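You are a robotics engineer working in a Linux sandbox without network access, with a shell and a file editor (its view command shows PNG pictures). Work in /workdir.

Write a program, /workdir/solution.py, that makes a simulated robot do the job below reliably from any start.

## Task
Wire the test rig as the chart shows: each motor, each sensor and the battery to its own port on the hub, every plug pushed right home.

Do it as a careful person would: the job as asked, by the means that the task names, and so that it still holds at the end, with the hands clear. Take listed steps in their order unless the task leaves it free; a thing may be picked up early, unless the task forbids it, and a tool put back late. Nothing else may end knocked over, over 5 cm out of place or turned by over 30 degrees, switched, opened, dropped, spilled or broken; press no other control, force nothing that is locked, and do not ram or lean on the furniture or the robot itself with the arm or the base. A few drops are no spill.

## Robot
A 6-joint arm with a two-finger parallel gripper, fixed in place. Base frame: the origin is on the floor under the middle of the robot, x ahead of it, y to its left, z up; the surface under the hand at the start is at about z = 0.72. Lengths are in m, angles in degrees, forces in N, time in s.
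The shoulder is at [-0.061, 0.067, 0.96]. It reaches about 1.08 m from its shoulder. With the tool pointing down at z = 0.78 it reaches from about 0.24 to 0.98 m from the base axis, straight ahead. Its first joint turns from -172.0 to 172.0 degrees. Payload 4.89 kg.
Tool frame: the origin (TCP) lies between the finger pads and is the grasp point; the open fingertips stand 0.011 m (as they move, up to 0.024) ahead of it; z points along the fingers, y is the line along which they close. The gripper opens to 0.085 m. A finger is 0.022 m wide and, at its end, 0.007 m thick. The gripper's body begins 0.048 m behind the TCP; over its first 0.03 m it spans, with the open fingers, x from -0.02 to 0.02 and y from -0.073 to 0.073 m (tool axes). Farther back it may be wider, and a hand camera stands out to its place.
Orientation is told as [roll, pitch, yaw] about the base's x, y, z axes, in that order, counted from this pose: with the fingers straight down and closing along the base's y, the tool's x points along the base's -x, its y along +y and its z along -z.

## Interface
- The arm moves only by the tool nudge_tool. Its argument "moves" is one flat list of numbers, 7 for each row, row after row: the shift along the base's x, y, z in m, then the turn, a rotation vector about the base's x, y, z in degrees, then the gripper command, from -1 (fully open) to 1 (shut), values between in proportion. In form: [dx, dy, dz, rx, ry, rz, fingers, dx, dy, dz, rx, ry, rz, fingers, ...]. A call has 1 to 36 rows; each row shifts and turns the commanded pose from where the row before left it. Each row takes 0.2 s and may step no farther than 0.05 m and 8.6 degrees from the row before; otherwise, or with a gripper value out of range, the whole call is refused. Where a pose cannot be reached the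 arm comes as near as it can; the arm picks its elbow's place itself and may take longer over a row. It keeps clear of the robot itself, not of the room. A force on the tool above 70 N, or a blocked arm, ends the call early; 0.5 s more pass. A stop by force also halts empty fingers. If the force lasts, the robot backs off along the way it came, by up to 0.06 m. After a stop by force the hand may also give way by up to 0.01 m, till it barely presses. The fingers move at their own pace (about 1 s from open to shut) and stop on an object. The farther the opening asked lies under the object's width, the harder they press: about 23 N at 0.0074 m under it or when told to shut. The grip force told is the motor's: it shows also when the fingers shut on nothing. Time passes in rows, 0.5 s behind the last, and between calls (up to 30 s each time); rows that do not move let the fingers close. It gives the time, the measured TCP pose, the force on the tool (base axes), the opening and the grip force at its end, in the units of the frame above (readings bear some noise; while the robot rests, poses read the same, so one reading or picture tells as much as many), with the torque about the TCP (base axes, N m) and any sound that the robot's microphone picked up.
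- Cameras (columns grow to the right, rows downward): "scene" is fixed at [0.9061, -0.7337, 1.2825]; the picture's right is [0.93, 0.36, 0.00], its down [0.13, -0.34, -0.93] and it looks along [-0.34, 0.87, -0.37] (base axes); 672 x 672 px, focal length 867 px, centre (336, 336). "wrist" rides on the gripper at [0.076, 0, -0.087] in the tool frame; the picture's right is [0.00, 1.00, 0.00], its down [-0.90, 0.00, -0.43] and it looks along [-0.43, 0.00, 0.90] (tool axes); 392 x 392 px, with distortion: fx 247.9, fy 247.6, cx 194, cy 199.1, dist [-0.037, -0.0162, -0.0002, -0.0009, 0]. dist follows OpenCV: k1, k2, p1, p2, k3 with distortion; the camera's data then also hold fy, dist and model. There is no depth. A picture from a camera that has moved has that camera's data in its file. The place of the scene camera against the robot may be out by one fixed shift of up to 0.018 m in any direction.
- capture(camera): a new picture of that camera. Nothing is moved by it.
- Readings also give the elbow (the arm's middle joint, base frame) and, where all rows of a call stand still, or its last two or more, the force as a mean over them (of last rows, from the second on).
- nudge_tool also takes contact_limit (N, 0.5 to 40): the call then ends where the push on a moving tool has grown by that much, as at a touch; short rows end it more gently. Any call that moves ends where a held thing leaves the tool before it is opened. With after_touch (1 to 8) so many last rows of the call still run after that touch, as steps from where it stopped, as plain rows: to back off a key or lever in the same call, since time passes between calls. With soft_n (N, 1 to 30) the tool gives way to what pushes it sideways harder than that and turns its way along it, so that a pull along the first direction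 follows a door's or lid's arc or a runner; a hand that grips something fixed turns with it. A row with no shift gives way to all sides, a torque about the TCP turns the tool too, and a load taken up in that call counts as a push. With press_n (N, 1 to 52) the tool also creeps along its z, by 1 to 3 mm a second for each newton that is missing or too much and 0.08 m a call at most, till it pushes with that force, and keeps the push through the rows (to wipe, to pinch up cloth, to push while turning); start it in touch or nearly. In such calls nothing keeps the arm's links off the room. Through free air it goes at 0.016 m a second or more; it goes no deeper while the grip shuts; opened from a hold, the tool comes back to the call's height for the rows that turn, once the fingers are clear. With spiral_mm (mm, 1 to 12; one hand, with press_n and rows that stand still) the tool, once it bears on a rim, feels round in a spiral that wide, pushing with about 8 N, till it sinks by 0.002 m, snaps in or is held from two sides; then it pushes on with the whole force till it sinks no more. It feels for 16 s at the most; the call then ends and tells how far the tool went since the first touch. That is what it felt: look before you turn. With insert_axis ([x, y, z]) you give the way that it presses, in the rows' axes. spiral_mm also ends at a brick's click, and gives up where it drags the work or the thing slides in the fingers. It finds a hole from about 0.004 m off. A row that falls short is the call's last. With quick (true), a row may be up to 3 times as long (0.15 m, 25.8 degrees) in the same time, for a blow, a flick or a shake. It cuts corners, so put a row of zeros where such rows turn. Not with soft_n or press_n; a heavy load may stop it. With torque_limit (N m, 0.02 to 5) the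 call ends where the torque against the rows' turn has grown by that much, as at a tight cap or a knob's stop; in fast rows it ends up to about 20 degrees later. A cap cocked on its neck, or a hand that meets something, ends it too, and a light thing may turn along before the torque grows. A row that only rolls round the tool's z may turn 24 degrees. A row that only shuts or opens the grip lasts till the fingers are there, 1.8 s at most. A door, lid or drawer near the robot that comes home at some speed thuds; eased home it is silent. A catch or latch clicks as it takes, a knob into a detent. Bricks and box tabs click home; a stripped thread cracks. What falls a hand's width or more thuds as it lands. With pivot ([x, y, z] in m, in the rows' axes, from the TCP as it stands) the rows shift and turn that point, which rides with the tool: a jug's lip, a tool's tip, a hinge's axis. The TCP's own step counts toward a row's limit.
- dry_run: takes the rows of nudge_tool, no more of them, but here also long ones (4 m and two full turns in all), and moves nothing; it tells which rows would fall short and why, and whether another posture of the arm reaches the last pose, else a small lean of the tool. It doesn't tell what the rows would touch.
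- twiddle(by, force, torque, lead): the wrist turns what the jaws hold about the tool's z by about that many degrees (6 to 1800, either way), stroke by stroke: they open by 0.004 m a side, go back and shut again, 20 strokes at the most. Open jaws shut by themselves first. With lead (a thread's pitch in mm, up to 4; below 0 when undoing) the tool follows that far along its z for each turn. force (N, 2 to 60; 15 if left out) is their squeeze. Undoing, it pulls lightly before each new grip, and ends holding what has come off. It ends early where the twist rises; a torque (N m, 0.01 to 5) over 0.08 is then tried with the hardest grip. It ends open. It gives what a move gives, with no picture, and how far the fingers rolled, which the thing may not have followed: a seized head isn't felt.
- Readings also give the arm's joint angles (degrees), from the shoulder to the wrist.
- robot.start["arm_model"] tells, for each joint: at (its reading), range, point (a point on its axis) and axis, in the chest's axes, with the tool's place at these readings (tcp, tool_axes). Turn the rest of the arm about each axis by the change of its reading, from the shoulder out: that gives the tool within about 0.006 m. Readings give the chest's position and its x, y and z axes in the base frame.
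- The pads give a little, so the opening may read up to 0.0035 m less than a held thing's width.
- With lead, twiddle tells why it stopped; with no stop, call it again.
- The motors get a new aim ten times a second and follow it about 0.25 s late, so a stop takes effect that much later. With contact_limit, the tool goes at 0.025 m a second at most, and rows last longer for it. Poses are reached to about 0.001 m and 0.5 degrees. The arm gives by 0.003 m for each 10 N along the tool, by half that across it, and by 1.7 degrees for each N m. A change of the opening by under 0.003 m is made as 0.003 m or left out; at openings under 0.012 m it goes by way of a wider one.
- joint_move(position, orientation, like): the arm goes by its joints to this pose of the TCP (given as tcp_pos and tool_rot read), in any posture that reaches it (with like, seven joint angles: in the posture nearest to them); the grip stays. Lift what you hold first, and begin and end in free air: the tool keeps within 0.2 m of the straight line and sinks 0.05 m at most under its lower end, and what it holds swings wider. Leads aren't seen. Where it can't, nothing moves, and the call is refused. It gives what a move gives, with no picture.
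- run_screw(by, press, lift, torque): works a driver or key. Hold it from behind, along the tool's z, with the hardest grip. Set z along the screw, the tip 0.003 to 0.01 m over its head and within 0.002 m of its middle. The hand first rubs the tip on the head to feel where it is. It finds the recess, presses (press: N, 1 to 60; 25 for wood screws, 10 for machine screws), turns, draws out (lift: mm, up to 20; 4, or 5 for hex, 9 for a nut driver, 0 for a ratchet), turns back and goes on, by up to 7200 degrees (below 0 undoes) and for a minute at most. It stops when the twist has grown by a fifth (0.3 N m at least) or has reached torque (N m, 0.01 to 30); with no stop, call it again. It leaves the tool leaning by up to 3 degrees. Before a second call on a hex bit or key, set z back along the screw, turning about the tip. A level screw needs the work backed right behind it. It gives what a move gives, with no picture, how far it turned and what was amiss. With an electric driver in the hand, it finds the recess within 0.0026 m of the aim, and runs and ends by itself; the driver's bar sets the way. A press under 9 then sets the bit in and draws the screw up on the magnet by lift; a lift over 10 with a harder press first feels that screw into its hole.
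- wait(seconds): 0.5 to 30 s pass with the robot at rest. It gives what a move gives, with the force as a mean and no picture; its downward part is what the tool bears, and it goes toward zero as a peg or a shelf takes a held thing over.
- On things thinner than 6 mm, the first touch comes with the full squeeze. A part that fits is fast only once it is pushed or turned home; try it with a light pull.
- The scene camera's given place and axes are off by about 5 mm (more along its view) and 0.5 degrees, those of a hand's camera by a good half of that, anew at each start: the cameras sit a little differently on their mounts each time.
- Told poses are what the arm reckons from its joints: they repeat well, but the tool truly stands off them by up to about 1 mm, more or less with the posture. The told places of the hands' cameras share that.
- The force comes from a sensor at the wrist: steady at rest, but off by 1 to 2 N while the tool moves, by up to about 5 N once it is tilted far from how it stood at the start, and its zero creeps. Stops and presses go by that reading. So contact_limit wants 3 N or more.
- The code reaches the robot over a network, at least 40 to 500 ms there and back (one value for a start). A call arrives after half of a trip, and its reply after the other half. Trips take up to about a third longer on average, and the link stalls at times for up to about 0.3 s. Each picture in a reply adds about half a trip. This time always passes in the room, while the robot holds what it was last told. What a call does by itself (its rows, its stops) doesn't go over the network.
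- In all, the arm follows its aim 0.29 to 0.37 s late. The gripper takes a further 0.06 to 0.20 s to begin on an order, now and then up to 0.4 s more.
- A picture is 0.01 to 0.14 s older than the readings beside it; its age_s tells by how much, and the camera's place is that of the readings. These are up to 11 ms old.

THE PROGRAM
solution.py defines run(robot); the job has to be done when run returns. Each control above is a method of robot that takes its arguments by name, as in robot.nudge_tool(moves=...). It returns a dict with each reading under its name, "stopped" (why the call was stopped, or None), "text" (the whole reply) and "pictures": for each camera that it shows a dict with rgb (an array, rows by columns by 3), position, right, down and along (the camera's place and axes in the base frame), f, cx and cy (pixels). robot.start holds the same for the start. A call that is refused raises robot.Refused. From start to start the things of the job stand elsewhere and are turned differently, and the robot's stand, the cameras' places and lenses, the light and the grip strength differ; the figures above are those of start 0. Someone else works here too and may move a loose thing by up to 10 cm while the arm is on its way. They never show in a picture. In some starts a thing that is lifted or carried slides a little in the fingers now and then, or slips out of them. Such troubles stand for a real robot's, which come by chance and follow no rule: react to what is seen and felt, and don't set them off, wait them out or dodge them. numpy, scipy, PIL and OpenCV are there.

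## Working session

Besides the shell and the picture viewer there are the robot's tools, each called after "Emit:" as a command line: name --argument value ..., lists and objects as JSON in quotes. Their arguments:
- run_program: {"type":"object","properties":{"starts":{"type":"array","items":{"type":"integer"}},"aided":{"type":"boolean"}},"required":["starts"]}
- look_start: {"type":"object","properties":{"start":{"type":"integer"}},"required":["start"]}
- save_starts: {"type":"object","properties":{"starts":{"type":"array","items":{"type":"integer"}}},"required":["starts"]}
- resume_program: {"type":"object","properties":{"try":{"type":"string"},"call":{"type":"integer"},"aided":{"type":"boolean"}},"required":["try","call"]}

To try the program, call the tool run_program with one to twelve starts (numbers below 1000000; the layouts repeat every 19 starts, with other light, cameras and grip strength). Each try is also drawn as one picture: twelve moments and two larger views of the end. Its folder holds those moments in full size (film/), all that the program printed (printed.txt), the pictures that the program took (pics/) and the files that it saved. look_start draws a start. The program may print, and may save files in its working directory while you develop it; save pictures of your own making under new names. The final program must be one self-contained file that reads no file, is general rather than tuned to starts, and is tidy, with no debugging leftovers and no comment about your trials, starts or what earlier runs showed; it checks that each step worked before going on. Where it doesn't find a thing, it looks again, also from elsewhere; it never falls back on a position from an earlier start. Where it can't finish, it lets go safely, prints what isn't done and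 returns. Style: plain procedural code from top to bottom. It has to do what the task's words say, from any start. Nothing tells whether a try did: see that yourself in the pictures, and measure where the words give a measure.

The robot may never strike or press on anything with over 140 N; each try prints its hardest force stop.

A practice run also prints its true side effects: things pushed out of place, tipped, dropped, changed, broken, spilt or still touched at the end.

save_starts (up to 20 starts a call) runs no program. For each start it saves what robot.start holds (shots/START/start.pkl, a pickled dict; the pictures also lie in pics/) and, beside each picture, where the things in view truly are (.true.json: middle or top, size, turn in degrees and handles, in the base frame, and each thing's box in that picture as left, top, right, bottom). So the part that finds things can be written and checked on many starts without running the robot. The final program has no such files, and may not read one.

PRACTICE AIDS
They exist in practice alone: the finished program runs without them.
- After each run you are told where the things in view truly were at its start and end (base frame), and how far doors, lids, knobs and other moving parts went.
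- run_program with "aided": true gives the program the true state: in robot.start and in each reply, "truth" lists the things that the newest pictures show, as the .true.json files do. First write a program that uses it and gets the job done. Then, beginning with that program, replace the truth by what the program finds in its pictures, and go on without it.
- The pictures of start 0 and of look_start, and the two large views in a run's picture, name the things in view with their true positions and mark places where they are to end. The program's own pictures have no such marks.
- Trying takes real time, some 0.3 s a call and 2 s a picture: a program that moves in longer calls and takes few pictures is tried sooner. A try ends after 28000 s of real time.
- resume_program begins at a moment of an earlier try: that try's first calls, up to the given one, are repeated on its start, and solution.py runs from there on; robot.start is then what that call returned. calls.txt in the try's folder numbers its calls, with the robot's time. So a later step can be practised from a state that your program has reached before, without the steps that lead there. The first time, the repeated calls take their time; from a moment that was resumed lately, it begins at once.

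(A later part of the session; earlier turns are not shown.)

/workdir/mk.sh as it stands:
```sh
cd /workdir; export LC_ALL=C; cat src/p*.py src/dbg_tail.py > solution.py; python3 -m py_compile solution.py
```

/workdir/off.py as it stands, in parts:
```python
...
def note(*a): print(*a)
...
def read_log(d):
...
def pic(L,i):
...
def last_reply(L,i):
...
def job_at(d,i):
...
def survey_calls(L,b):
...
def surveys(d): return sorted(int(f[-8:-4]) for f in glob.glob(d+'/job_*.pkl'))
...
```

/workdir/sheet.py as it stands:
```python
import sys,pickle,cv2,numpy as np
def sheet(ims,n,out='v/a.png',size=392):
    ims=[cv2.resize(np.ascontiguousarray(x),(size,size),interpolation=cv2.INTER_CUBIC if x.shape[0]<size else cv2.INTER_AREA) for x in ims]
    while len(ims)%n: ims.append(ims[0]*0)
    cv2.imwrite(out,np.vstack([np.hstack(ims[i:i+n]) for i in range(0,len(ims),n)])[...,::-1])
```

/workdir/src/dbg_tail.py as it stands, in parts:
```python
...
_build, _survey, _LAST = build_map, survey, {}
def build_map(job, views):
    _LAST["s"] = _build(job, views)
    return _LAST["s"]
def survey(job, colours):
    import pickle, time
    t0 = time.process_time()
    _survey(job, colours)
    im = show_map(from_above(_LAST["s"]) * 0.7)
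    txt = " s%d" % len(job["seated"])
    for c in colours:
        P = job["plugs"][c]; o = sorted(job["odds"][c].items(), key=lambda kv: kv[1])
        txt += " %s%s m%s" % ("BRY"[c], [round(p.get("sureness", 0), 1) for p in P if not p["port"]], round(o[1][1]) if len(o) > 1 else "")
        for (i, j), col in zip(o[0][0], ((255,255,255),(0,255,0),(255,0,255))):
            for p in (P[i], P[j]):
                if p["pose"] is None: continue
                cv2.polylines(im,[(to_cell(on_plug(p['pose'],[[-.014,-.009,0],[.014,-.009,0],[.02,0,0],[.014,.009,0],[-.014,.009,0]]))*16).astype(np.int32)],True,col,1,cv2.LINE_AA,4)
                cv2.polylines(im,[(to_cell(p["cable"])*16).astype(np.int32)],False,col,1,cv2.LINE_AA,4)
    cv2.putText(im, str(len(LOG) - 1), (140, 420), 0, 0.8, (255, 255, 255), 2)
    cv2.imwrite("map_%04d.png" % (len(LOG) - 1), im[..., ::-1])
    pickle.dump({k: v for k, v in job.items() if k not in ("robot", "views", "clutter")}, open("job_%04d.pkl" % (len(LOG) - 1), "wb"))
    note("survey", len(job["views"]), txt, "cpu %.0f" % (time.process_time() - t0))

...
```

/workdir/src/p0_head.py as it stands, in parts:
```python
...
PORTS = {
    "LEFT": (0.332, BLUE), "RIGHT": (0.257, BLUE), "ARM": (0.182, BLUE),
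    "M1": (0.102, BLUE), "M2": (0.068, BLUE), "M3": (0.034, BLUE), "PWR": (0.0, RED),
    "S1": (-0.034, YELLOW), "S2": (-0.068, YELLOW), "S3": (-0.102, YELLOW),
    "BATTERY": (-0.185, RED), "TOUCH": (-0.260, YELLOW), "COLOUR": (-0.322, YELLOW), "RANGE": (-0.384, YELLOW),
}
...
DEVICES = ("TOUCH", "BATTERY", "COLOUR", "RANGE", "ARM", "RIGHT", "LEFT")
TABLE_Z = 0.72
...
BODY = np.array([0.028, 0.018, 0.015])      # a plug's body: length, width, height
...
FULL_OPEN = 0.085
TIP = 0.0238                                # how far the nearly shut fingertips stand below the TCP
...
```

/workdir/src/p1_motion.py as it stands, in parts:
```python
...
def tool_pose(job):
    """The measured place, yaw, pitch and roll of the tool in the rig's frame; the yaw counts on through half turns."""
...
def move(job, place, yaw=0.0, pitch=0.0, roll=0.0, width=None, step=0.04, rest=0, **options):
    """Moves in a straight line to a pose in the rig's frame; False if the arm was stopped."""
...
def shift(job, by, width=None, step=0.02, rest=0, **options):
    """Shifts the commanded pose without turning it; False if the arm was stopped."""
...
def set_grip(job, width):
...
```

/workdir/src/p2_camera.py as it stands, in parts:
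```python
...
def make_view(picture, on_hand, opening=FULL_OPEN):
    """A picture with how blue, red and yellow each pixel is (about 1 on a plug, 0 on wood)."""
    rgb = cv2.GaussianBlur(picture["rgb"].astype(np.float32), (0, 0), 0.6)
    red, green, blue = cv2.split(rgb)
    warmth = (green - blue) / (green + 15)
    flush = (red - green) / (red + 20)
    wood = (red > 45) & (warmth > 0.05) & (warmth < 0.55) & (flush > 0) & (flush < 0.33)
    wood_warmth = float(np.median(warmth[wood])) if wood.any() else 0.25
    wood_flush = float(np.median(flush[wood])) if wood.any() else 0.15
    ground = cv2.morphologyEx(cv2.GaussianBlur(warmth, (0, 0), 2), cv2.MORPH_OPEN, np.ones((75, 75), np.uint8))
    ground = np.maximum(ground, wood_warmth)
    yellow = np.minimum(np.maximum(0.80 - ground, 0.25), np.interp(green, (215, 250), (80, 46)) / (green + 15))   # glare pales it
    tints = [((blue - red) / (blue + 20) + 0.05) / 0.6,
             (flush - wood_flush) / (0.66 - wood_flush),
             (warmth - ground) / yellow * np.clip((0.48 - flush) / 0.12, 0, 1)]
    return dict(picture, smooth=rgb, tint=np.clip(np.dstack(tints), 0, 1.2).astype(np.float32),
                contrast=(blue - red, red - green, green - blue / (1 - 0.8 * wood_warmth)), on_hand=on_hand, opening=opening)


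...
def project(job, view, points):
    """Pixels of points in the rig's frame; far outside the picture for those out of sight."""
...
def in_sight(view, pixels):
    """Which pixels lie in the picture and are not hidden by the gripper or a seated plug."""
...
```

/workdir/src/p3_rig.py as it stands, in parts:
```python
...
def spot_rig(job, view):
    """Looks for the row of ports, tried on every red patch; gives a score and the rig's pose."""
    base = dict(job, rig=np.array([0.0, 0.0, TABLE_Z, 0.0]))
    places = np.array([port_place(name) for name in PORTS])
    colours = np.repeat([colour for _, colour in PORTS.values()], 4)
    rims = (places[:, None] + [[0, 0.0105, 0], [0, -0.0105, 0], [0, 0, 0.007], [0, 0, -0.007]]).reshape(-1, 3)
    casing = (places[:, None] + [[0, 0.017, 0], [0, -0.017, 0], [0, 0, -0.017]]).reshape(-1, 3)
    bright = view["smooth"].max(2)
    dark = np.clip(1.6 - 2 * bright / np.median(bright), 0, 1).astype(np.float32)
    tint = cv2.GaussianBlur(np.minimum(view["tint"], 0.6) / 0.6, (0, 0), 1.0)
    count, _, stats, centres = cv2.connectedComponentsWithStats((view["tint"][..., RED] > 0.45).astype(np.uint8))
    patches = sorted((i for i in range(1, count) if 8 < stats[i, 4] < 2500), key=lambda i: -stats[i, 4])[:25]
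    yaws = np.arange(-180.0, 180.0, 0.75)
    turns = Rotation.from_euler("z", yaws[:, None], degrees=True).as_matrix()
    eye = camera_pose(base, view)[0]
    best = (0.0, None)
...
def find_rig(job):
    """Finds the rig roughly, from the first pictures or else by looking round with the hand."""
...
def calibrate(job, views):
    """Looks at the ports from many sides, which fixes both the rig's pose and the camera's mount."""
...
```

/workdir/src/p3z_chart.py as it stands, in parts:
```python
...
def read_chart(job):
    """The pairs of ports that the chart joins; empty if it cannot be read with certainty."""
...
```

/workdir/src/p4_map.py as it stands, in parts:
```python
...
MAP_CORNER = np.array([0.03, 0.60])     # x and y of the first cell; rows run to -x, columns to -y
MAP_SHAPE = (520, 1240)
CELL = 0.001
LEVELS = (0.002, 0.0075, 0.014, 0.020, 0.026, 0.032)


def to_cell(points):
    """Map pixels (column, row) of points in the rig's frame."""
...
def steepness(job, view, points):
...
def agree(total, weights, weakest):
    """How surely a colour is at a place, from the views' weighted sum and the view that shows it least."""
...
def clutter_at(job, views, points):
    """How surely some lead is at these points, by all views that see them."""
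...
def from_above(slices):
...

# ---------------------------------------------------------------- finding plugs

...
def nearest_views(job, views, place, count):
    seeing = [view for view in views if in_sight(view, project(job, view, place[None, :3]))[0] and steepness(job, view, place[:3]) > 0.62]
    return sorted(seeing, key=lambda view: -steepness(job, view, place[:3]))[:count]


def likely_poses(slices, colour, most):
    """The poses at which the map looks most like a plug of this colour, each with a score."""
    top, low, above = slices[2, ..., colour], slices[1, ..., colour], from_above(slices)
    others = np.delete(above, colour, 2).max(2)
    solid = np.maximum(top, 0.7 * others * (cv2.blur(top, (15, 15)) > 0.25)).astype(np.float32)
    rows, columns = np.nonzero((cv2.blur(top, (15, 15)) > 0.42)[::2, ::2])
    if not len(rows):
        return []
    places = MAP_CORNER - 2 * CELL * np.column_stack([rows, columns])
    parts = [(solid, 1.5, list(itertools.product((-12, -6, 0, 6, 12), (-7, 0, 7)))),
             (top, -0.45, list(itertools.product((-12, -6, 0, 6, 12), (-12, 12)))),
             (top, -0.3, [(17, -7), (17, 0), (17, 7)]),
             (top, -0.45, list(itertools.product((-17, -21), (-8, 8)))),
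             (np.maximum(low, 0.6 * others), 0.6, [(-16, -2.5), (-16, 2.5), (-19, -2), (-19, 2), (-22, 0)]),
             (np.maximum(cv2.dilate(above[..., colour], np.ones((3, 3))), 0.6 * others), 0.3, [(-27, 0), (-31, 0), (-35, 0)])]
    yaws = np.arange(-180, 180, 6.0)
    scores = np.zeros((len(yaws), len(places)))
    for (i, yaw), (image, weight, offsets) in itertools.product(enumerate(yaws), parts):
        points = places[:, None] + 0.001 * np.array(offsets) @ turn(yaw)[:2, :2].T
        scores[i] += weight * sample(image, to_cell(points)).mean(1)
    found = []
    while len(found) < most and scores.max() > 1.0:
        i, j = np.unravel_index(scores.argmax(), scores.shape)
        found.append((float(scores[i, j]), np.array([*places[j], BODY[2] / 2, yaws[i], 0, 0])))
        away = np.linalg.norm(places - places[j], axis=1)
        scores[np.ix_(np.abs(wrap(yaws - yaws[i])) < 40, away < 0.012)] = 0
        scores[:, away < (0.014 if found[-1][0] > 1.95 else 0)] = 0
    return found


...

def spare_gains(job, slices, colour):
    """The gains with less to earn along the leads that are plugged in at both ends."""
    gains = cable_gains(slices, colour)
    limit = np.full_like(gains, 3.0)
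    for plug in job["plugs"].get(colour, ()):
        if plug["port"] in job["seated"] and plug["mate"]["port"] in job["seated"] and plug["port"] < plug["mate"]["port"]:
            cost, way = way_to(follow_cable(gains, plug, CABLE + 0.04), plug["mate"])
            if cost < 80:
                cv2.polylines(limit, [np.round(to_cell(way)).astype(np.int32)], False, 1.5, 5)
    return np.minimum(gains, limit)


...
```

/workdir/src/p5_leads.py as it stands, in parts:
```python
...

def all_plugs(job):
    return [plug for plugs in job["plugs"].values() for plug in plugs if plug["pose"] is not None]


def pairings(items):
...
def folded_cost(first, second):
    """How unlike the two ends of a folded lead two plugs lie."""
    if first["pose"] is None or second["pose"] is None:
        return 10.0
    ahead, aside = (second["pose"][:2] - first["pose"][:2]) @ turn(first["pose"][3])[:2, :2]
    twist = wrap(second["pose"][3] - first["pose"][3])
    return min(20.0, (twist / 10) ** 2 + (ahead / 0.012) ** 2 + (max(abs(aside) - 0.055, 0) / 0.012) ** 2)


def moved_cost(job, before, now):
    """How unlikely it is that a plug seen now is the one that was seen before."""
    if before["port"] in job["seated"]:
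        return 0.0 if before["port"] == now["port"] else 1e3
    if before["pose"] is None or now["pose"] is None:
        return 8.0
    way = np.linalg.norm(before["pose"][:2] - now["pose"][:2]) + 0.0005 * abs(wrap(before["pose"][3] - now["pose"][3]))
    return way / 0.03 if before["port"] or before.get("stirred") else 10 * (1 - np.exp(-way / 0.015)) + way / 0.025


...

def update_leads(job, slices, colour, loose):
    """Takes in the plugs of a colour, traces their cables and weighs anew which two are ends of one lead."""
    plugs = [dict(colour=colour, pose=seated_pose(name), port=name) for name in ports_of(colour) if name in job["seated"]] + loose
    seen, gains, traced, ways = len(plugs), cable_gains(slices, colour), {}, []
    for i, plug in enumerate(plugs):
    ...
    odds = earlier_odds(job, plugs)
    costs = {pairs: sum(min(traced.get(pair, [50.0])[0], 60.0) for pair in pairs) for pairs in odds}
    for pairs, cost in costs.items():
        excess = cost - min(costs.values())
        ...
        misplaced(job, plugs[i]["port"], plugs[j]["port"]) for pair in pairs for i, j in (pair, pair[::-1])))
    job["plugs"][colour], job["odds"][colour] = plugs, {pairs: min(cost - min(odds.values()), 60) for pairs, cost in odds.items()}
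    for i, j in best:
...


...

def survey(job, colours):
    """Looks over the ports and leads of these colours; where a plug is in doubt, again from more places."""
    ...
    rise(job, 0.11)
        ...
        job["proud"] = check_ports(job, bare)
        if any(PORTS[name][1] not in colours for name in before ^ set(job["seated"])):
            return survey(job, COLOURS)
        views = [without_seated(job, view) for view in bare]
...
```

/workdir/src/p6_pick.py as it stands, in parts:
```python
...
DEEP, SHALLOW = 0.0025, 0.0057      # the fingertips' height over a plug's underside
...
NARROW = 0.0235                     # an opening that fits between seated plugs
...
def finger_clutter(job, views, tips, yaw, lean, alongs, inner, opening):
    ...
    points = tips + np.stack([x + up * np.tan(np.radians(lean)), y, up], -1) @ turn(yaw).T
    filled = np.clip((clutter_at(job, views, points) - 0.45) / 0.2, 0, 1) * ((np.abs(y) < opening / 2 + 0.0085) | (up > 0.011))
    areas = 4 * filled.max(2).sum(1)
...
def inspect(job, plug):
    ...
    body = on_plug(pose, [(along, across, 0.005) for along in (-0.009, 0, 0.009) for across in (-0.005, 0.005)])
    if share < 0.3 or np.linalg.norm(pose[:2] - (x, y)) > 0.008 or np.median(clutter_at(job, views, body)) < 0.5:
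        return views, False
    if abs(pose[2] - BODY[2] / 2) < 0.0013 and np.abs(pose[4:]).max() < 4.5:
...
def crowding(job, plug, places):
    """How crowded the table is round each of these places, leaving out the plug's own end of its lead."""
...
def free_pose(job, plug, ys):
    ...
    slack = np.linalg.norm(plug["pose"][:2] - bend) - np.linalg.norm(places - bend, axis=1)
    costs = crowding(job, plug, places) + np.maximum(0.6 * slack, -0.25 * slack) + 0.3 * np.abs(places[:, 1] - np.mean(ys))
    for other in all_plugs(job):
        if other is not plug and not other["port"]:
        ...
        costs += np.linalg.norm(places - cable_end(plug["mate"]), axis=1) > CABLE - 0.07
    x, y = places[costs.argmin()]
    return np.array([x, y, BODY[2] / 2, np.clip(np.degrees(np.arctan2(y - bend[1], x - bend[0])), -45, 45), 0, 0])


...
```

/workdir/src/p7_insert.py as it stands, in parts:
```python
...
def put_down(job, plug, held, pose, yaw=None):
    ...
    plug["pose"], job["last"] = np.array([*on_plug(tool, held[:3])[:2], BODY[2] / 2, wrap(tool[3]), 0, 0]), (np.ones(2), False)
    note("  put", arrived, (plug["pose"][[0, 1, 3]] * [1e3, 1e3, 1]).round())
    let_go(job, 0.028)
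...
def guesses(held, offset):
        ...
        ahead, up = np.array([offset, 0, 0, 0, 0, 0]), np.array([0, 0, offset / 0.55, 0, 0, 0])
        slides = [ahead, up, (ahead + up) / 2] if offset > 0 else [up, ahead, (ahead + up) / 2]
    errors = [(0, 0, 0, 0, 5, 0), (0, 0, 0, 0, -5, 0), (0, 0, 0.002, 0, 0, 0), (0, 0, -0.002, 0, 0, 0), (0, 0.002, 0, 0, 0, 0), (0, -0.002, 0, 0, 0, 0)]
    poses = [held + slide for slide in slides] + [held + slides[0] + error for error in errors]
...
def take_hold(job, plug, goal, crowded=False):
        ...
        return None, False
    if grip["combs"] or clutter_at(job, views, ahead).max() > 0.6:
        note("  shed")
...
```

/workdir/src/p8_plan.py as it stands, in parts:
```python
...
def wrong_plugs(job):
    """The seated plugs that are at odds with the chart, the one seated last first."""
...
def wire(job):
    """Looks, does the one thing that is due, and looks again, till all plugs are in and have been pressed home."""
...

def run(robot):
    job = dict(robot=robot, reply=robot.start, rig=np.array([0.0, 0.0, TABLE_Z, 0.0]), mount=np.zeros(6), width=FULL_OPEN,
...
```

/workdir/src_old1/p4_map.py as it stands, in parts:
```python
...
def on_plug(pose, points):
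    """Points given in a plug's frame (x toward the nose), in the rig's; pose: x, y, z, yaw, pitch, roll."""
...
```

View /workdir/v/a.png

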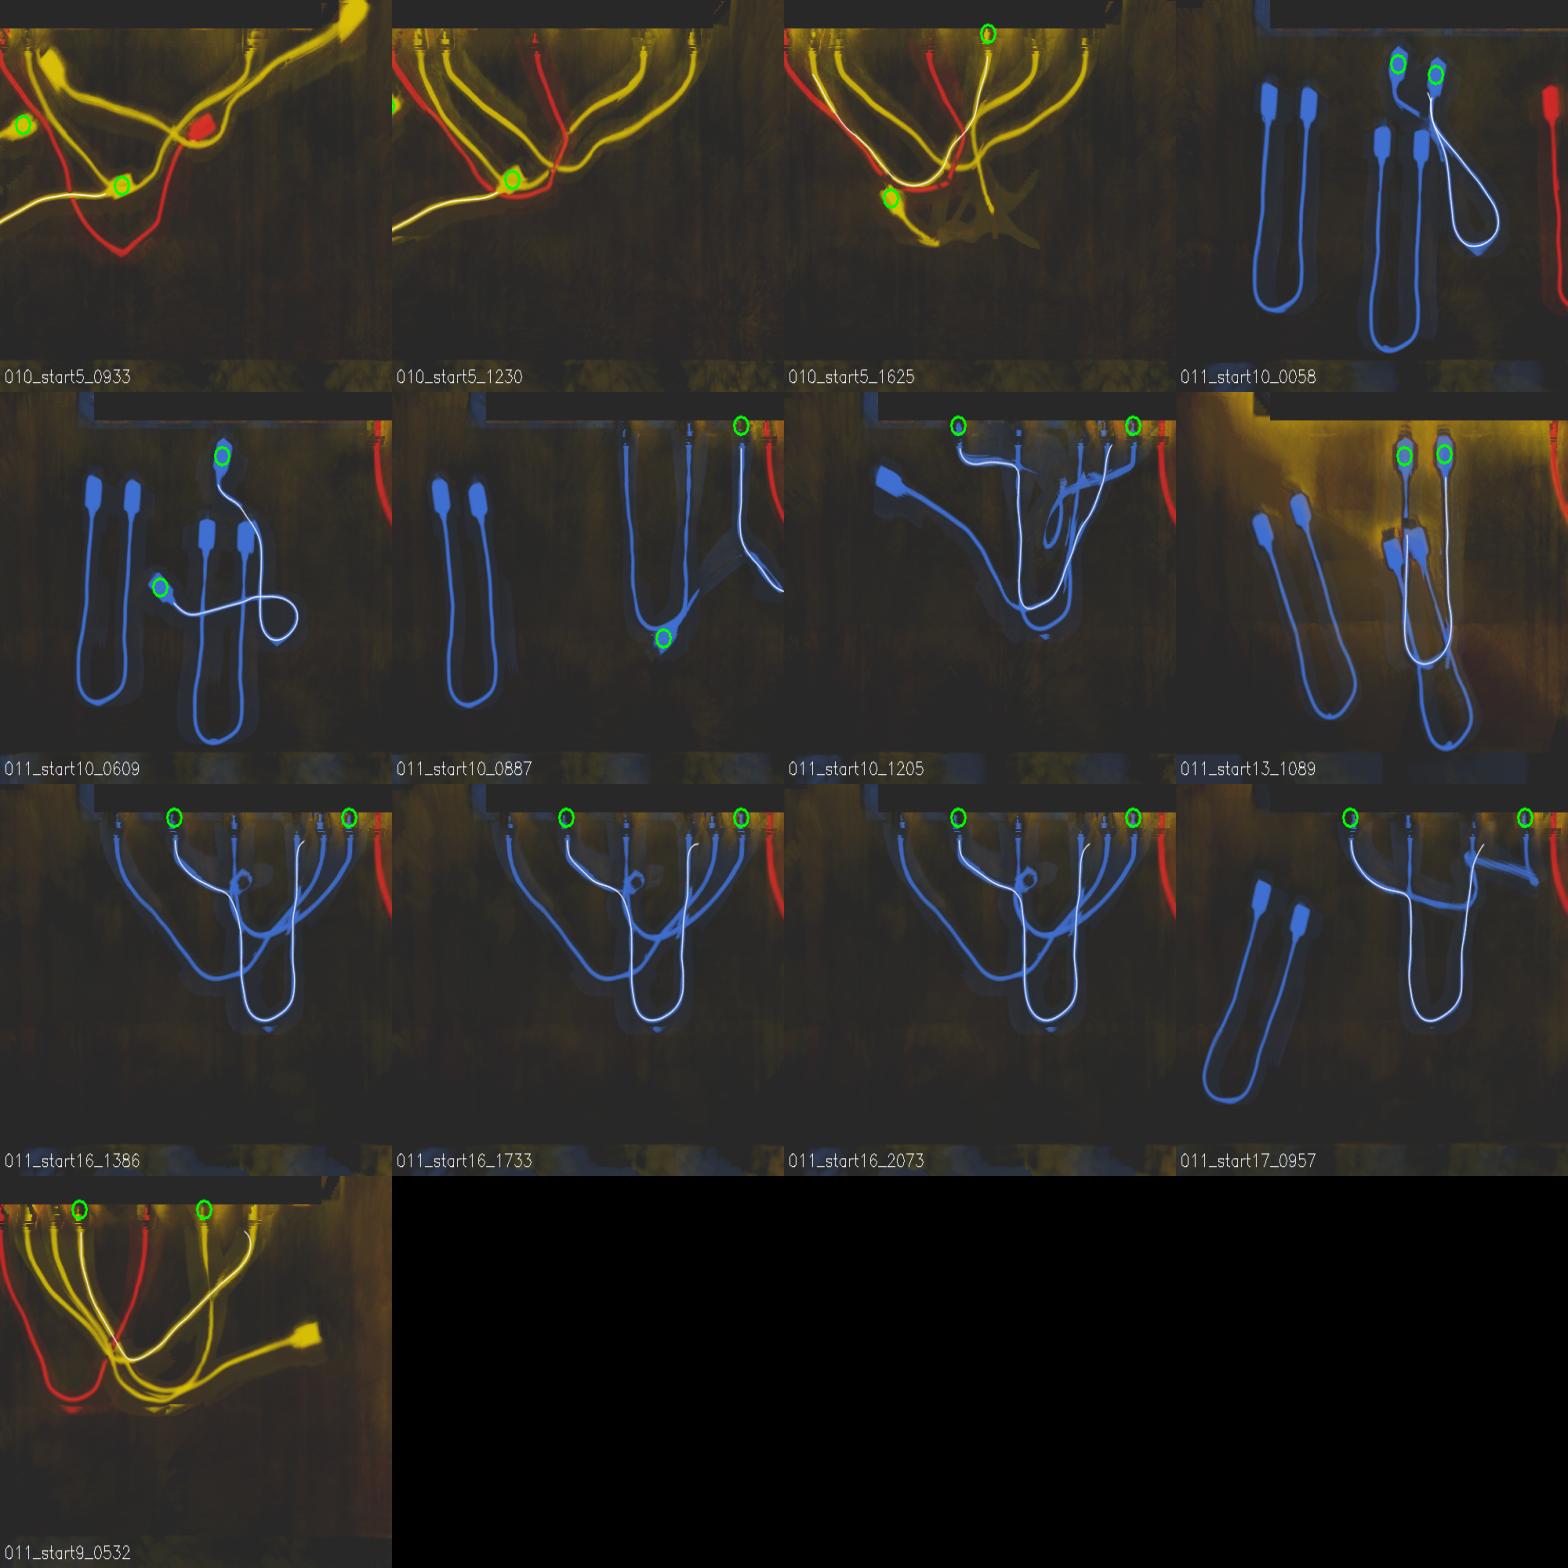

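```bash
cd /workdir; cat > tr_cov.py <<'E'
exec(open('off.py').read())
R={a:pickle.load(open('cache/ev_%s.pkl'%a,'rb')) for a in ('16_1000','30_14')};out={}
from scipy.spatial import cKDTree
for k in R['16_1000']:
    D=pickle.load(open('cache/tr/%s.pkl'%k[0],'rb'));own=cv2.GaussianBlur(D['above'][...,k[1]].astype(np.float32)/255,(0,0),1.2)
    ridge=(own>0.6)&(own>0.9*cv2.dilate(own,np.ones((7,7),np.uint8)))
    pts=MAP_CORNER-CELL*np.argwhere(ridge);pts=pts[(pts[:,0]<-0.04)&(pts[:,0]>-0.34)]
    for p,_,_ in D['plugs'][k[1]]: pts=pts[np.linalg.norm(pts-p[:2],axis=1)>0.025]
    for a in R:
        true,tr=R[a][k];near={p:cKDTree(tr[p][1]).query(pts)[0]<0.006 for p in tr}
        out[a,k]={pr:(~(near[pr[0]]|near[pr[1]]|near[pr[2]])).mean() for pr in pairings(list(range(6)))}
pickle.dump(out,open('cache/cov.pkl','wb'))
E
python3 tr_cov.py; cat > tr_cov2.py <<'E'
exec(open('off.py').read())
R={a:pickle.load(open('cache/ev_%s.pkl'%a,'rb')) for a in ('16_1000','30_14')};U=pickle.load(open('cache/cov.pkl','rb'))
for a in R:
    u=np.array([U[a,k][true] for k,(true,tr) in R[a].items() if max(tr[p][0] for p in true)<60]);print(a,'true uncovered',np.percentile(u,[25,50,75,90,97]).round(3))
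    for cap,lam in ((60,0),(60,150),(60,300),(50,300),(40,300),(40,500),(50,500)):
        M=[]
        for k,(true,tr) in R[a].items():
            C={};u0=min(U[a,k].values())
            for pr in U[a,k]:
                c=sorted(min(tr[p][0],cap) for p in pr);C[pr]=c[0]+c[1]+min(c[2]+lam*U[a,k][pr],cap)
            M.append(min(v for q,v in C.items() if q!=true)-C[true])
        m=np.array(M);print(cap,lam,np.percentile(m,[0,1,3,10,25,50,75]).round(),'<-8:',(m<-8).sum(),'<0:',(m<0).sum(),'<8:',(m<8).sum())
E
python3 tr_cov2.py
```

```text
16_1000 true uncovered [0.    0.002 0.008 0.018 0.066]
60 0 [-31. -26. -12.   2.   6.  15.  73.] <-8: 11 <0: 18 <8: 118
60 150 [-30. -17.  -2.   2.   7.  17.  68.] <-8: 9 <0: 16 <8: 99
60 300 [-30.  -9.  -0.   3.   7.  18.  65.] <-8: 5 <0: 12 <8: 96
50 300 [-20.  -1.   0.   3.   7.  18.  55.] <-8: 1 <0: 9 <8: 95
40 300 [-10.  -0.   1.   4.   7.  17.  44.] <-8: 1 <0: 7 <8: 95
40 500 [-10.  -1.   1.   4.   7.  18.  43.] <-8: 1 <0: 7 <8: 93
50 500 [-20.  -1.   1.   4.   7.  18.  53.] <-8: 1 <0: 7 <8: 92
30_14 true uncovered [0.    0.003 0.008 0.02  0.054]
60 0 [-32. -29. -17.   1.   5.  13.  73.] <-8: 12 <0: 21 <8: 123
60 150 [-28. -20.  -4.   2.   6.  16.  68.] <-8: 7 <0: 15 <8: 98
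60 300 [-28. -11.  -0.   2.   6.  16.  67.] <-8: 6 <0: 12 <8: 97
50 300 [-18.  -3.  -0.   2.   6.  16.  57.] <-8: 1 <0: 12 <8: 97
40 300 [-8. -2.  0.  3.  6. 16. 47.] <-8: 0 <0: 7 <8: 97
40 500 [-7. -2.  0.  3.  6. 16. 43.] <-8: 0 <0: 8 <8: 99
50 500 [-17.  -2.   0.   2.   6.  16.  54.] <-8: 1 <0: 8 <8: 98
```

```bash
cd /workdir; python3 - <<'E'
exec(open('off.py').read())
o=[]
for d in sorted(glob.glob('runs/01[01]_*')):
    job=job_at(d,0)
    for c in (0,1,2):
        P=job['plugs'][c];v=sorted(round(folded_cost(p,p['mate']),1) for p in P if id(p)<id(p['mate']));o+=v
print(len(o),sorted(o)[-15:])
mn=[]
for d in sorted(glob.glob('runs/01[01]_*')):
    m=min((p['pose'][0],b) for b in surveys(d) for p in all_plugs(job_at(d,b)) if p.get('sureness',0)>3);mn.append((round(m[0]*1e3),d[5:],m[1]))
print(sorted(mn)[:6])
E
python3 - <<'E'
import re
def sub(f,a,b):
    s=open(f).read();assert s.count(a)==1,(f,a,s.count(a));open(f,'w').write(s.replace(a,b))
f='/workdir/src/p6_pick.py'
sub(f,"(clutter_at(job, views, points) - 0.45) / 0.2","(clutter_at(job, views, points) - 0.58) / 0.15")
sub(f,"""    if share < 0.3 or np.linalg.norm(pose[:2] - (x, y)) > 0.008 or np.median(clutter_at(job, views, body)) < 0.5:
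""","""    if share < 0.3 or np.linalg.norm(pose[:2] - (x, y)) > 0.008 or share + np.median(clutter_at(job, views, body)) < 0.9:
""")
sub(f,"""    costs = crowding(job, plug, places) + np.maximum(0.6 * slack, -0.25 * slack) + 0.3 * np.abs(places[:, 1] - np.mean(ys))
""","""    yaws = np.degrees(np.arctan2(places[:, 1] - bend[1], places[:, 0] - bend[0]))
    costs = crowding(job, plug, places) + np.maximum(0.6 * slack, -0.25 * slack) + 0.3 * np.abs(places[:, 1] - np.mean(ys))
    costs += 0.004 * np.maximum(np.abs(yaws) - 45, 0)
""")
sub(f,"""    x, y = places[costs.argmin()]
    return np.array([x, y, BODY[2] / 2, np.clip(np.degrees(np.arctan2(y - bend[1], x - bend[0])), -45, 45), 0, 0])
""","""    return np.array([*places[costs.argmin()], BODY[2] / 2, np.clip(yaws[costs.argmin()], -60, 60), 0, 0])
""")
f='/workdir/src/p7_insert.py'
sub(f,"""        slides = [ahead, up, (ahead + up) / 2] if offset > 0 else [up, ahead, (ahead + up) / 2]
""","""        slides = ([ahead, up] if offset > 0 else [up, ahead]) + [(ahead + up) / 2] + slides
""")
sub(f,"clutter_at(job, views, ahead).max() > 0.6","clutter_at(job, views, ahead).max() > 0.7")
sub(f,"""    note("  put", arrived""","""    plug["stirred"] = not arrived
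    note("  put", arrived""")
f='/workdir/src/p5_leads.py'
sub(f,"return min(20.0, (twist / 10)","return min(30.0, (twist / 10)")
sub(f,"10 * (1 - np.exp(-way / 0.015)) + way / 0.025","16 * (1 - np.exp(-way / 0.015)) + way / 0.025")
sub(f,'''def update_leads(job, slices, colour, loose):''','''def traced_cost(cables, traces):
    """What the traces of a pairing cost, the worst of them together with the cable that they leave unexplained."""
    left = cables.copy()
    cv2.polylines(left, [to_cell(way).astype(np.int32) for _, way in traces], False, 0, 12)
    *others, worst = sorted(min(cost, UNTRACED) for cost, _ in traces)
    return sum(others) + min(worst + 300 * np.count_nonzero(left) / max(np.count_nonzero(cables), 1), UNTRACED)


def update_leads(job, slices, colour, loose):''')
sub(f,'''    costs = {pairs: sum(min(traced.get(pair, [50.0])[0], 60.0) for pair in pairs) for pairs in odds}
''','''    cables = cable_middles(slices, colour, plugs[:seen])
    costs = {pairs: traced_cost(cables, [traced.get(pair, (UNTRACED, np.zeros((1, 2)))) for pair in pairs]) for pairs in odds}
''')
sub(f,"min(cost - min(odds.values()), 60) for pairs","min(cost - min(odds.values()), 120) for pairs")
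sub(f,'''def all_plugs(job):''','''UNTRACED = 40.0     # the cost of a lead whose cable cannot be followed from end to end


def all_plugs(job):''')
sub(f,'''def survey(job, colours):''','''def gone(job, views, plug):
    """Whether these views show bare table where a loose plug lay."""
    near = nearest_views(job, views, plug["pose"], 3)
    body = on_plug(plug["pose"], [(along, across, 0.005) for along in (-0.009, 0, 0.009) for across in (-0.005, 0.005)])
    return not plug["port"] and len(near) > 1 and np.median(clutter_at(job, near, body)) < 0.3


def survey(job, colours):''')
sub(f,'''        if any(PORTS[name][1] not in colours for name in before ^ set(job["seated"])):
''','''        changed = [PORTS[name][1] for name in before ^ set(job["seated"])] + [plug["colour"] for plug in all_plugs(job) if gone(job, bare, plug)]
        if set(changed) - set(colours):
''')
f='/workdir/src/p4_map.py'
sub(f,'''def spare_gains(job, slices, colour):''','''def cable_middles(slices, colour, plugs):
    """A mask of the middles of a colour's cables on the table, clear of their plugs."""
    own = cv2.GaussianBlur(from_above(slices)[..., colour], (0, 0), 1.2)
    middles = ((own > 0.6) & (own > 0.9 * cv2.dilate(own, np.ones((7, 7), np.uint8)))).astype(np.uint8)
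    middles[:int((MAP_CORNER[0] + 0.04) / CELL)] = middles[int((MAP_CORNER[0] + 0.34) / CELL):] = 0
    for plug in plugs:
        cv2.circle(middles, to_cell(plug["pose"]).astype(int).tolist(), 25, 0, -1)
    return middles


def spare_gains(job, slices, colour):''')
E
cat > r4.py <<'E'
exec(open('off.py').read())
import cProfile,pstats,resource
d=sys.argv[1];L=read_log(d);b=int(sys.argv[2])
I=survey_calls(L,b);job=job_at(d,b-1)
pics_=[pic(L,i) for i in I];reps=[last_reply(L,i) for i in I];job['reply']=reps[-1];del L
it=iter(zip(pics_,reps))
def look_from(job,place):
    p,r=next(it);return make_view(p,True,r['gripper_width'])
def rise(*a):pass
cProfile.run('survey(job,eval(sys.argv[3]))','/tmp/p');pstats.Stats('/tmp/p').sort_stats('cumtime').print_stats(22)
print('rss',resource.getrusage(0).ru_maxrss/1e3)
E
python3 r4.py runs/011_start8 338 "(0,1,2)" | cut -c1-150 | tail -32
```

```text
140 [np.float64(0.6), np.float64(0.6), np.float64(0.7), np.float64(0.7), np.float64(0.7), np.float64(0.8), np.float64(0.9), np.float64(1.7), np.float64(1.8), np.float64(2.1), np.float64(2.5), np.float64(3.4), np.float64(5.3), np.float64(9.0), np.float64(10.2)]
[(-266, '011_start16', 905), (-266, '011_start9', 853), (-263, '011_start4', 414), (-260, '011_start15', 178), (-248, '011_start17', 424), (-231, '011_start10', 887)]

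         1105285 function calls (1066796 primitive calls) in 29.539 seconds

   Ordered by: cumulative time
   List reduced from 359 to 22 due to restriction <22>

   ncalls  tottime  percall  cumtime  percall filename:lineno(function)
        1    0.000    0.000   29.540   29.540 {built-in method builtins.exec}
        1    0.006    0.006   29.539   29.539 /workdir/src/p5_leads.py:123(survey)
       26    5.149    0.198   12.424    0.478 /workdir/src/p4_map.py:242(follow_cable)
        3    0.006    0.002   12.366    4.122 /workdir/src/p5_leads.py:67(update_leads)
        3    0.008    0.003    8.724    2.908 /workdir/src/p4_map.py:184(spot_plugs)
        1    2.451    2.451    6.788    6.788 /workdir/src/p4_map.py:39(build_map)
       14    0.003    0.000    4.320    0.309 /workdir/src/p4_map.py:119(fit_plug)
     2604    0.082    0.000    3.433    0.001 /workdir/src/p4_map.py:132(softened)
     2634    0.131    0.000    3.346    0.001 /workdir/src/p4_map.py:128(misfit)
       30    0.016    0.001    3.283    0.109 {built-in method scipy.optimize._minpack._lmder}
     9528    1.451    0.000    3.074    0.000 /workdir/src/p2_camera.py:55(project)
     3096    2.988    0.001    2.988    0.001 {method 'argsort' of 'numpy.ndarray' objects}


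rss 443.756
```

```bash
cd /workdir; python3 - <<'E'
def sub(f,a,b,n=1):
    s=open(f).read();assert s.count(a)==n,(f,a,s.count(a));open(f,'w').write(s.replace(a,b))
f='/workdir/src/p4_map.py'
s=open(f).read()
a=s.index('def build_map');b=s.index('# ---------------------------------------------------------------- finding plugs')
s=s[:a]+'''def map_slice(job, views, level):
    """A level slice through the room over the table that tells how surely each colour is there."""
    rows, columns = np.mgrid[:MAP_SHAPE[0]:4, :MAP_SHAPE[1]:4] + 1.5
    points = np.dstack([MAP_CORNER[0] - rows * CELL, MAP_CORNER[1] - columns * CELL, np.full_like(rows, level)])
    total, weakest = np.zeros((*MAP_SHAPE, 3), np.float32), np.full((*MAP_SHAPE, 3), 2.0, np.float32)
    weights, witnesses = np.zeros((2, *MAP_SHAPE), np.float32)
    for view in views:
        pixels, steep = project(job, view, points).astype(np.float32), steepness(job, view, points)
        left, top, wide, high = cv2.boundingRect((in_sight(view, pixels) & (steep > STEEP)).astype(np.uint8))
        if wide < 2 or high < 2:
            continue
        pixels, steep = (cv2.resize(coarse[top:top + high, left:left + wide], None, fx=4, fy=4) for coarse in (pixels, steep))
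        part = np.s_[4 * top + 2:4 * (top + high) - 2, 4 * left + 2:4 * (left + wide) - 2]
        pixels, steep = np.ascontiguousarray(pixels[2:-2, 2:-2]), steep[2:-2, 2:-2]
        seen = in_sight(view, pixels) & (steep > STEEP)
        values = cv2.remap(view["tint"], pixels, None, cv2.INTER_LINEAR)
        weight = seen * np.square(steep * steep * steep)
        total[part] += values * weight[..., None]
        weights[part] += weight
        witnesses[part] += seen
        np.minimum(weakest[part], values, out=weakest[part], where=seen[..., None])
    witnesses[:int(MAP_CORNER[0] / CELL) + 9, int((MAP_CORNER[1] - 0.36) / CELL):int((MAP_CORNER[1] + 0.41) / CELL)] = 0   # the rig
    return agree(total, weights, weakest) * (witnesses >= (1 if level < 0.015 else 2))[..., None]


def build_map(job, views):
    """Maps of the three colours: at half a lying plug's height, at its top, and at any height."""
    slices = [map_slice(job, views, level) for level in LEVELS]
    strongest = cv2.dilate(np.maximum.reduce(slices[:3]), np.ones((41, 41), np.uint8))
    scale, above = np.clip(cv2.blur(strongest, (21, 21)), 0.6, 1.0), np.zeros_like(strongest)
    for level, layer in zip(LEVELS, slices):
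        np.minimum(layer / scale, 1, out=layer)
        np.maximum(above, layer * (1 - 4 * level), out=above)
    return dict(low=slices[1], top=slices[2], above=above)


'''+s[b:]
s=s.replace('''LEVELS = (0.002, 0.0075, 0.014, 0.020, 0.026, 0.032)
''','''LEVELS = (0.002, 0.0075, 0.014, 0.020, 0.026, 0.032)
STEEP = 0.62                            # the sine of the flattest line of sight that counts
''').replace("steepness(job, view, place[:3]) > 0.62","steepness(job, view, place[:3]) > STEEP")
s=s.replace('slices[2, ..., colour], slices[1, ..., colour], from_above(slices)','maps["top"][..., colour], maps["low"][..., colour], maps["above"]').replace('from_above(slices)','maps["above"]')
h,t=s.split('# ---------------------------------------------------------------- finding plugs')
s=h+'# ---------------------------------------------------------------- finding plugs'+t.replace('slices','maps')
open(f,'w').write(s)
f='/workdir/src/p5_leads.py'
s=open(f).read().replace('from_above(slices)','maps["above"]').replace('slices','maps');open(f,'w').write(s)
f='/workdir/src/dbg_tail.py'
sub(f,'from_above(_LAST["s"])','_LAST["s"]["above"]')
sub('/workdir/src/p2_camera.py','smooth=rgb, ','')
sub('/workdir/src/p3_rig.py','bright = view["smooth"].max(2)','bright = cv2.GaussianBlur(view["rgb"].astype(np.float32), (0, 0), 0.6).max(2)')
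E
grep -n "smooth\|slices" src/p*.py | grep -v "^src/p4_map.py:[4-7]"; python3 r4.py runs/011_start8 338 "(0,1,2)" | cut -c1-130 | grep -v nix | tail -12
```

```text
        3    0.002    0.001    7.390    2.463 /workdir/src/p4_map.py:186(spot_plugs)
       14    0.003    0.000    3.951    0.282 /workdir/src/p4_map.py:121(fit_plug)
        1    0.050    0.050    3.740    3.740 /workdir/src/p4_map.py:65(build_map)
        6    1.031    0.172    3.342    0.557 /workdir/src/p4_map.py:40(map_slice)
     2604    0.073    0.000    3.166    0.001 /workdir/src/p4_map.py:134(softened)
     2634    0.120    0.000    3.088    0.001 /workdir/src/p4_map.py:130(misfit)
       30    0.015    0.001    3.027    0.101 {built-in method scipy.optimize._minpack._lmder}
     3096    2.836    0.001    2.836    0.001 {method 'argsort' of 'numpy.ndarray' objects}
     9528    1.255    0.000    2.770    0.000 /workdir/src/p2_camera.py:55(project)


rss 299.996
```

```bash
cd /workdir; python3 - <<'E'
def sub(f,a,b,n=1):
    s=open(f).read();assert s.count(a)==n,(f,a,s.count(a));open(f,'w').write(s.replace(a,b))
f='/workdir/src/p8_plan.py'
s=open(f).read()
s=s[:s.index('def run(robot):')]+'''def prepare(job):
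    """Finds the rig and reads its chart; gives what is amiss, if anything."""
    views = find_rig(job)
    if not views or not calibrate(job, views):
        return "the rig was not found"
    move(job, (-0.1, 0.1, 0.2))
    links = read_chart(job)
    move(job, (-0.1, 0.1, 0.22))
    note(links, job["rig"].round(4))
    job["chart"] = dict(links + [link[::-1] for link in links])
    return None if links else "the chart could not be read"


def withdraw(job):
    """Sets down what may still be between the fingers and takes the hand up, clear of the leads."""
    if 0.001 < job["reply"]["gripper_width"] < BODY[1] + 0.004:
        shift(job, (0, 0, TIP + SHALLOW - tool_pose(job)[2]), step=0.005, contact_limit=4)
        set_grip(job, NARROW)
    rise(job, 0.25)


def run(robot):
    job = dict(robot=robot, reply=robot.start, rig=np.array([0.0, 0.0, TABLE_Z, 0.0]), mount=np.zeros(6), width=FULL_OPEN, heard="",
               chart={}, seated=[], proud={}, plugs={}, odds={}, tries=collections.Counter(), setbacks=0, last=(np.ones(2), False))
    try:
        amiss = prepare(job)
        if amiss:
            print(f"Not done: {amiss}, so nothing is wired.")
            return
        wire(job)
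    except robot.Refused as refusal:
        print(f"Stopped early, as a call was refused: {refusal}")
    withdraw(job)
    faulty = set(PORTS) - set(job["seated"]) | set(job["proud"]) | {plug["port"] for plug in wrong_plugs(job)}
    for device in DEVICES:
        if faulty & {device, job["chart"].get(device)}:
            print(f"Not done: {device} is not properly wired to {job['chart'].get(device, 'the hub')}.")
    if not faulty:
        print("All seven leads are wired as the chart shows.")
'''
open(f,'w').write(s)
E
cat t6.py | head -40; sh mk.sh; python3 -c "import solution"
```

```text
exec(open('fake.py').read().split("if __name__")[0])
d='runs/010_start4';L=read_log(d);a=surveys(d)[0];job=job_at(d,a);I=survey_calls(L,a);F=Fake(L,I[0],a+9)
job.update(robot=F,reply=F.r,proud={},last=(np.ones(2),False),chart=dict(CH+[c[::-1] for c in CH]),heard='',seated=[],plugs={},odds={},tries=collections.Counter(),setbacks=0)
MOST_ROUNDS=2
wire(job)
p=min(job['plugs'][YELLOW],key=lambda p:abs(p['pose'][1]+0.232));park(job,p,-0.35)
survey(job,(YELLOW,));p=min(job['plugs'][YELLOW],key=lambda p:abs(p['pose'][1]+0.232));plug_in(job,p,'TOUCH');unplug(job,p);roll_over(job)
F.w=0.003;print(pull_free(job,job['views'][:4],job['plugs'][RED][0]))
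```

```bash
cd /workdir; timeout 550 python3 t6.py 2>&1 | tail -20
```

```text
t=56 Y>-449 [-135. -380.]
  pose [-134.5 -379.6    7.5   10.7    0.     0. ] c0 a-2 h-2 L0
  opening 18.0
  put True [-130. -449.   -9.]
t=56 Y>-449 [-135. -380.]
  pose [-134.6 -379.6    7.5   10.7    0.     0. ] c0 a-2 h-2 L0
  opening 18.0
  put True [-130. -449.   -9.]
  pose [-153.2 -231.8    7.5  -28.2    0.     0. ] c0 a-2 h-2 L0
  opening 18.0
  put True [ -80. -350.  -40.]
  pose [-153.2 -231.8    7.5  -28.2    0.     0. ] c0 a-2 h-2 L0
  opening 18.0
  offset 0.0
   push gap -12.0 heard: snap
  put True [ -80. -290.  -31.]
  pinch 3 3.0 [-51. -32.]
True
```

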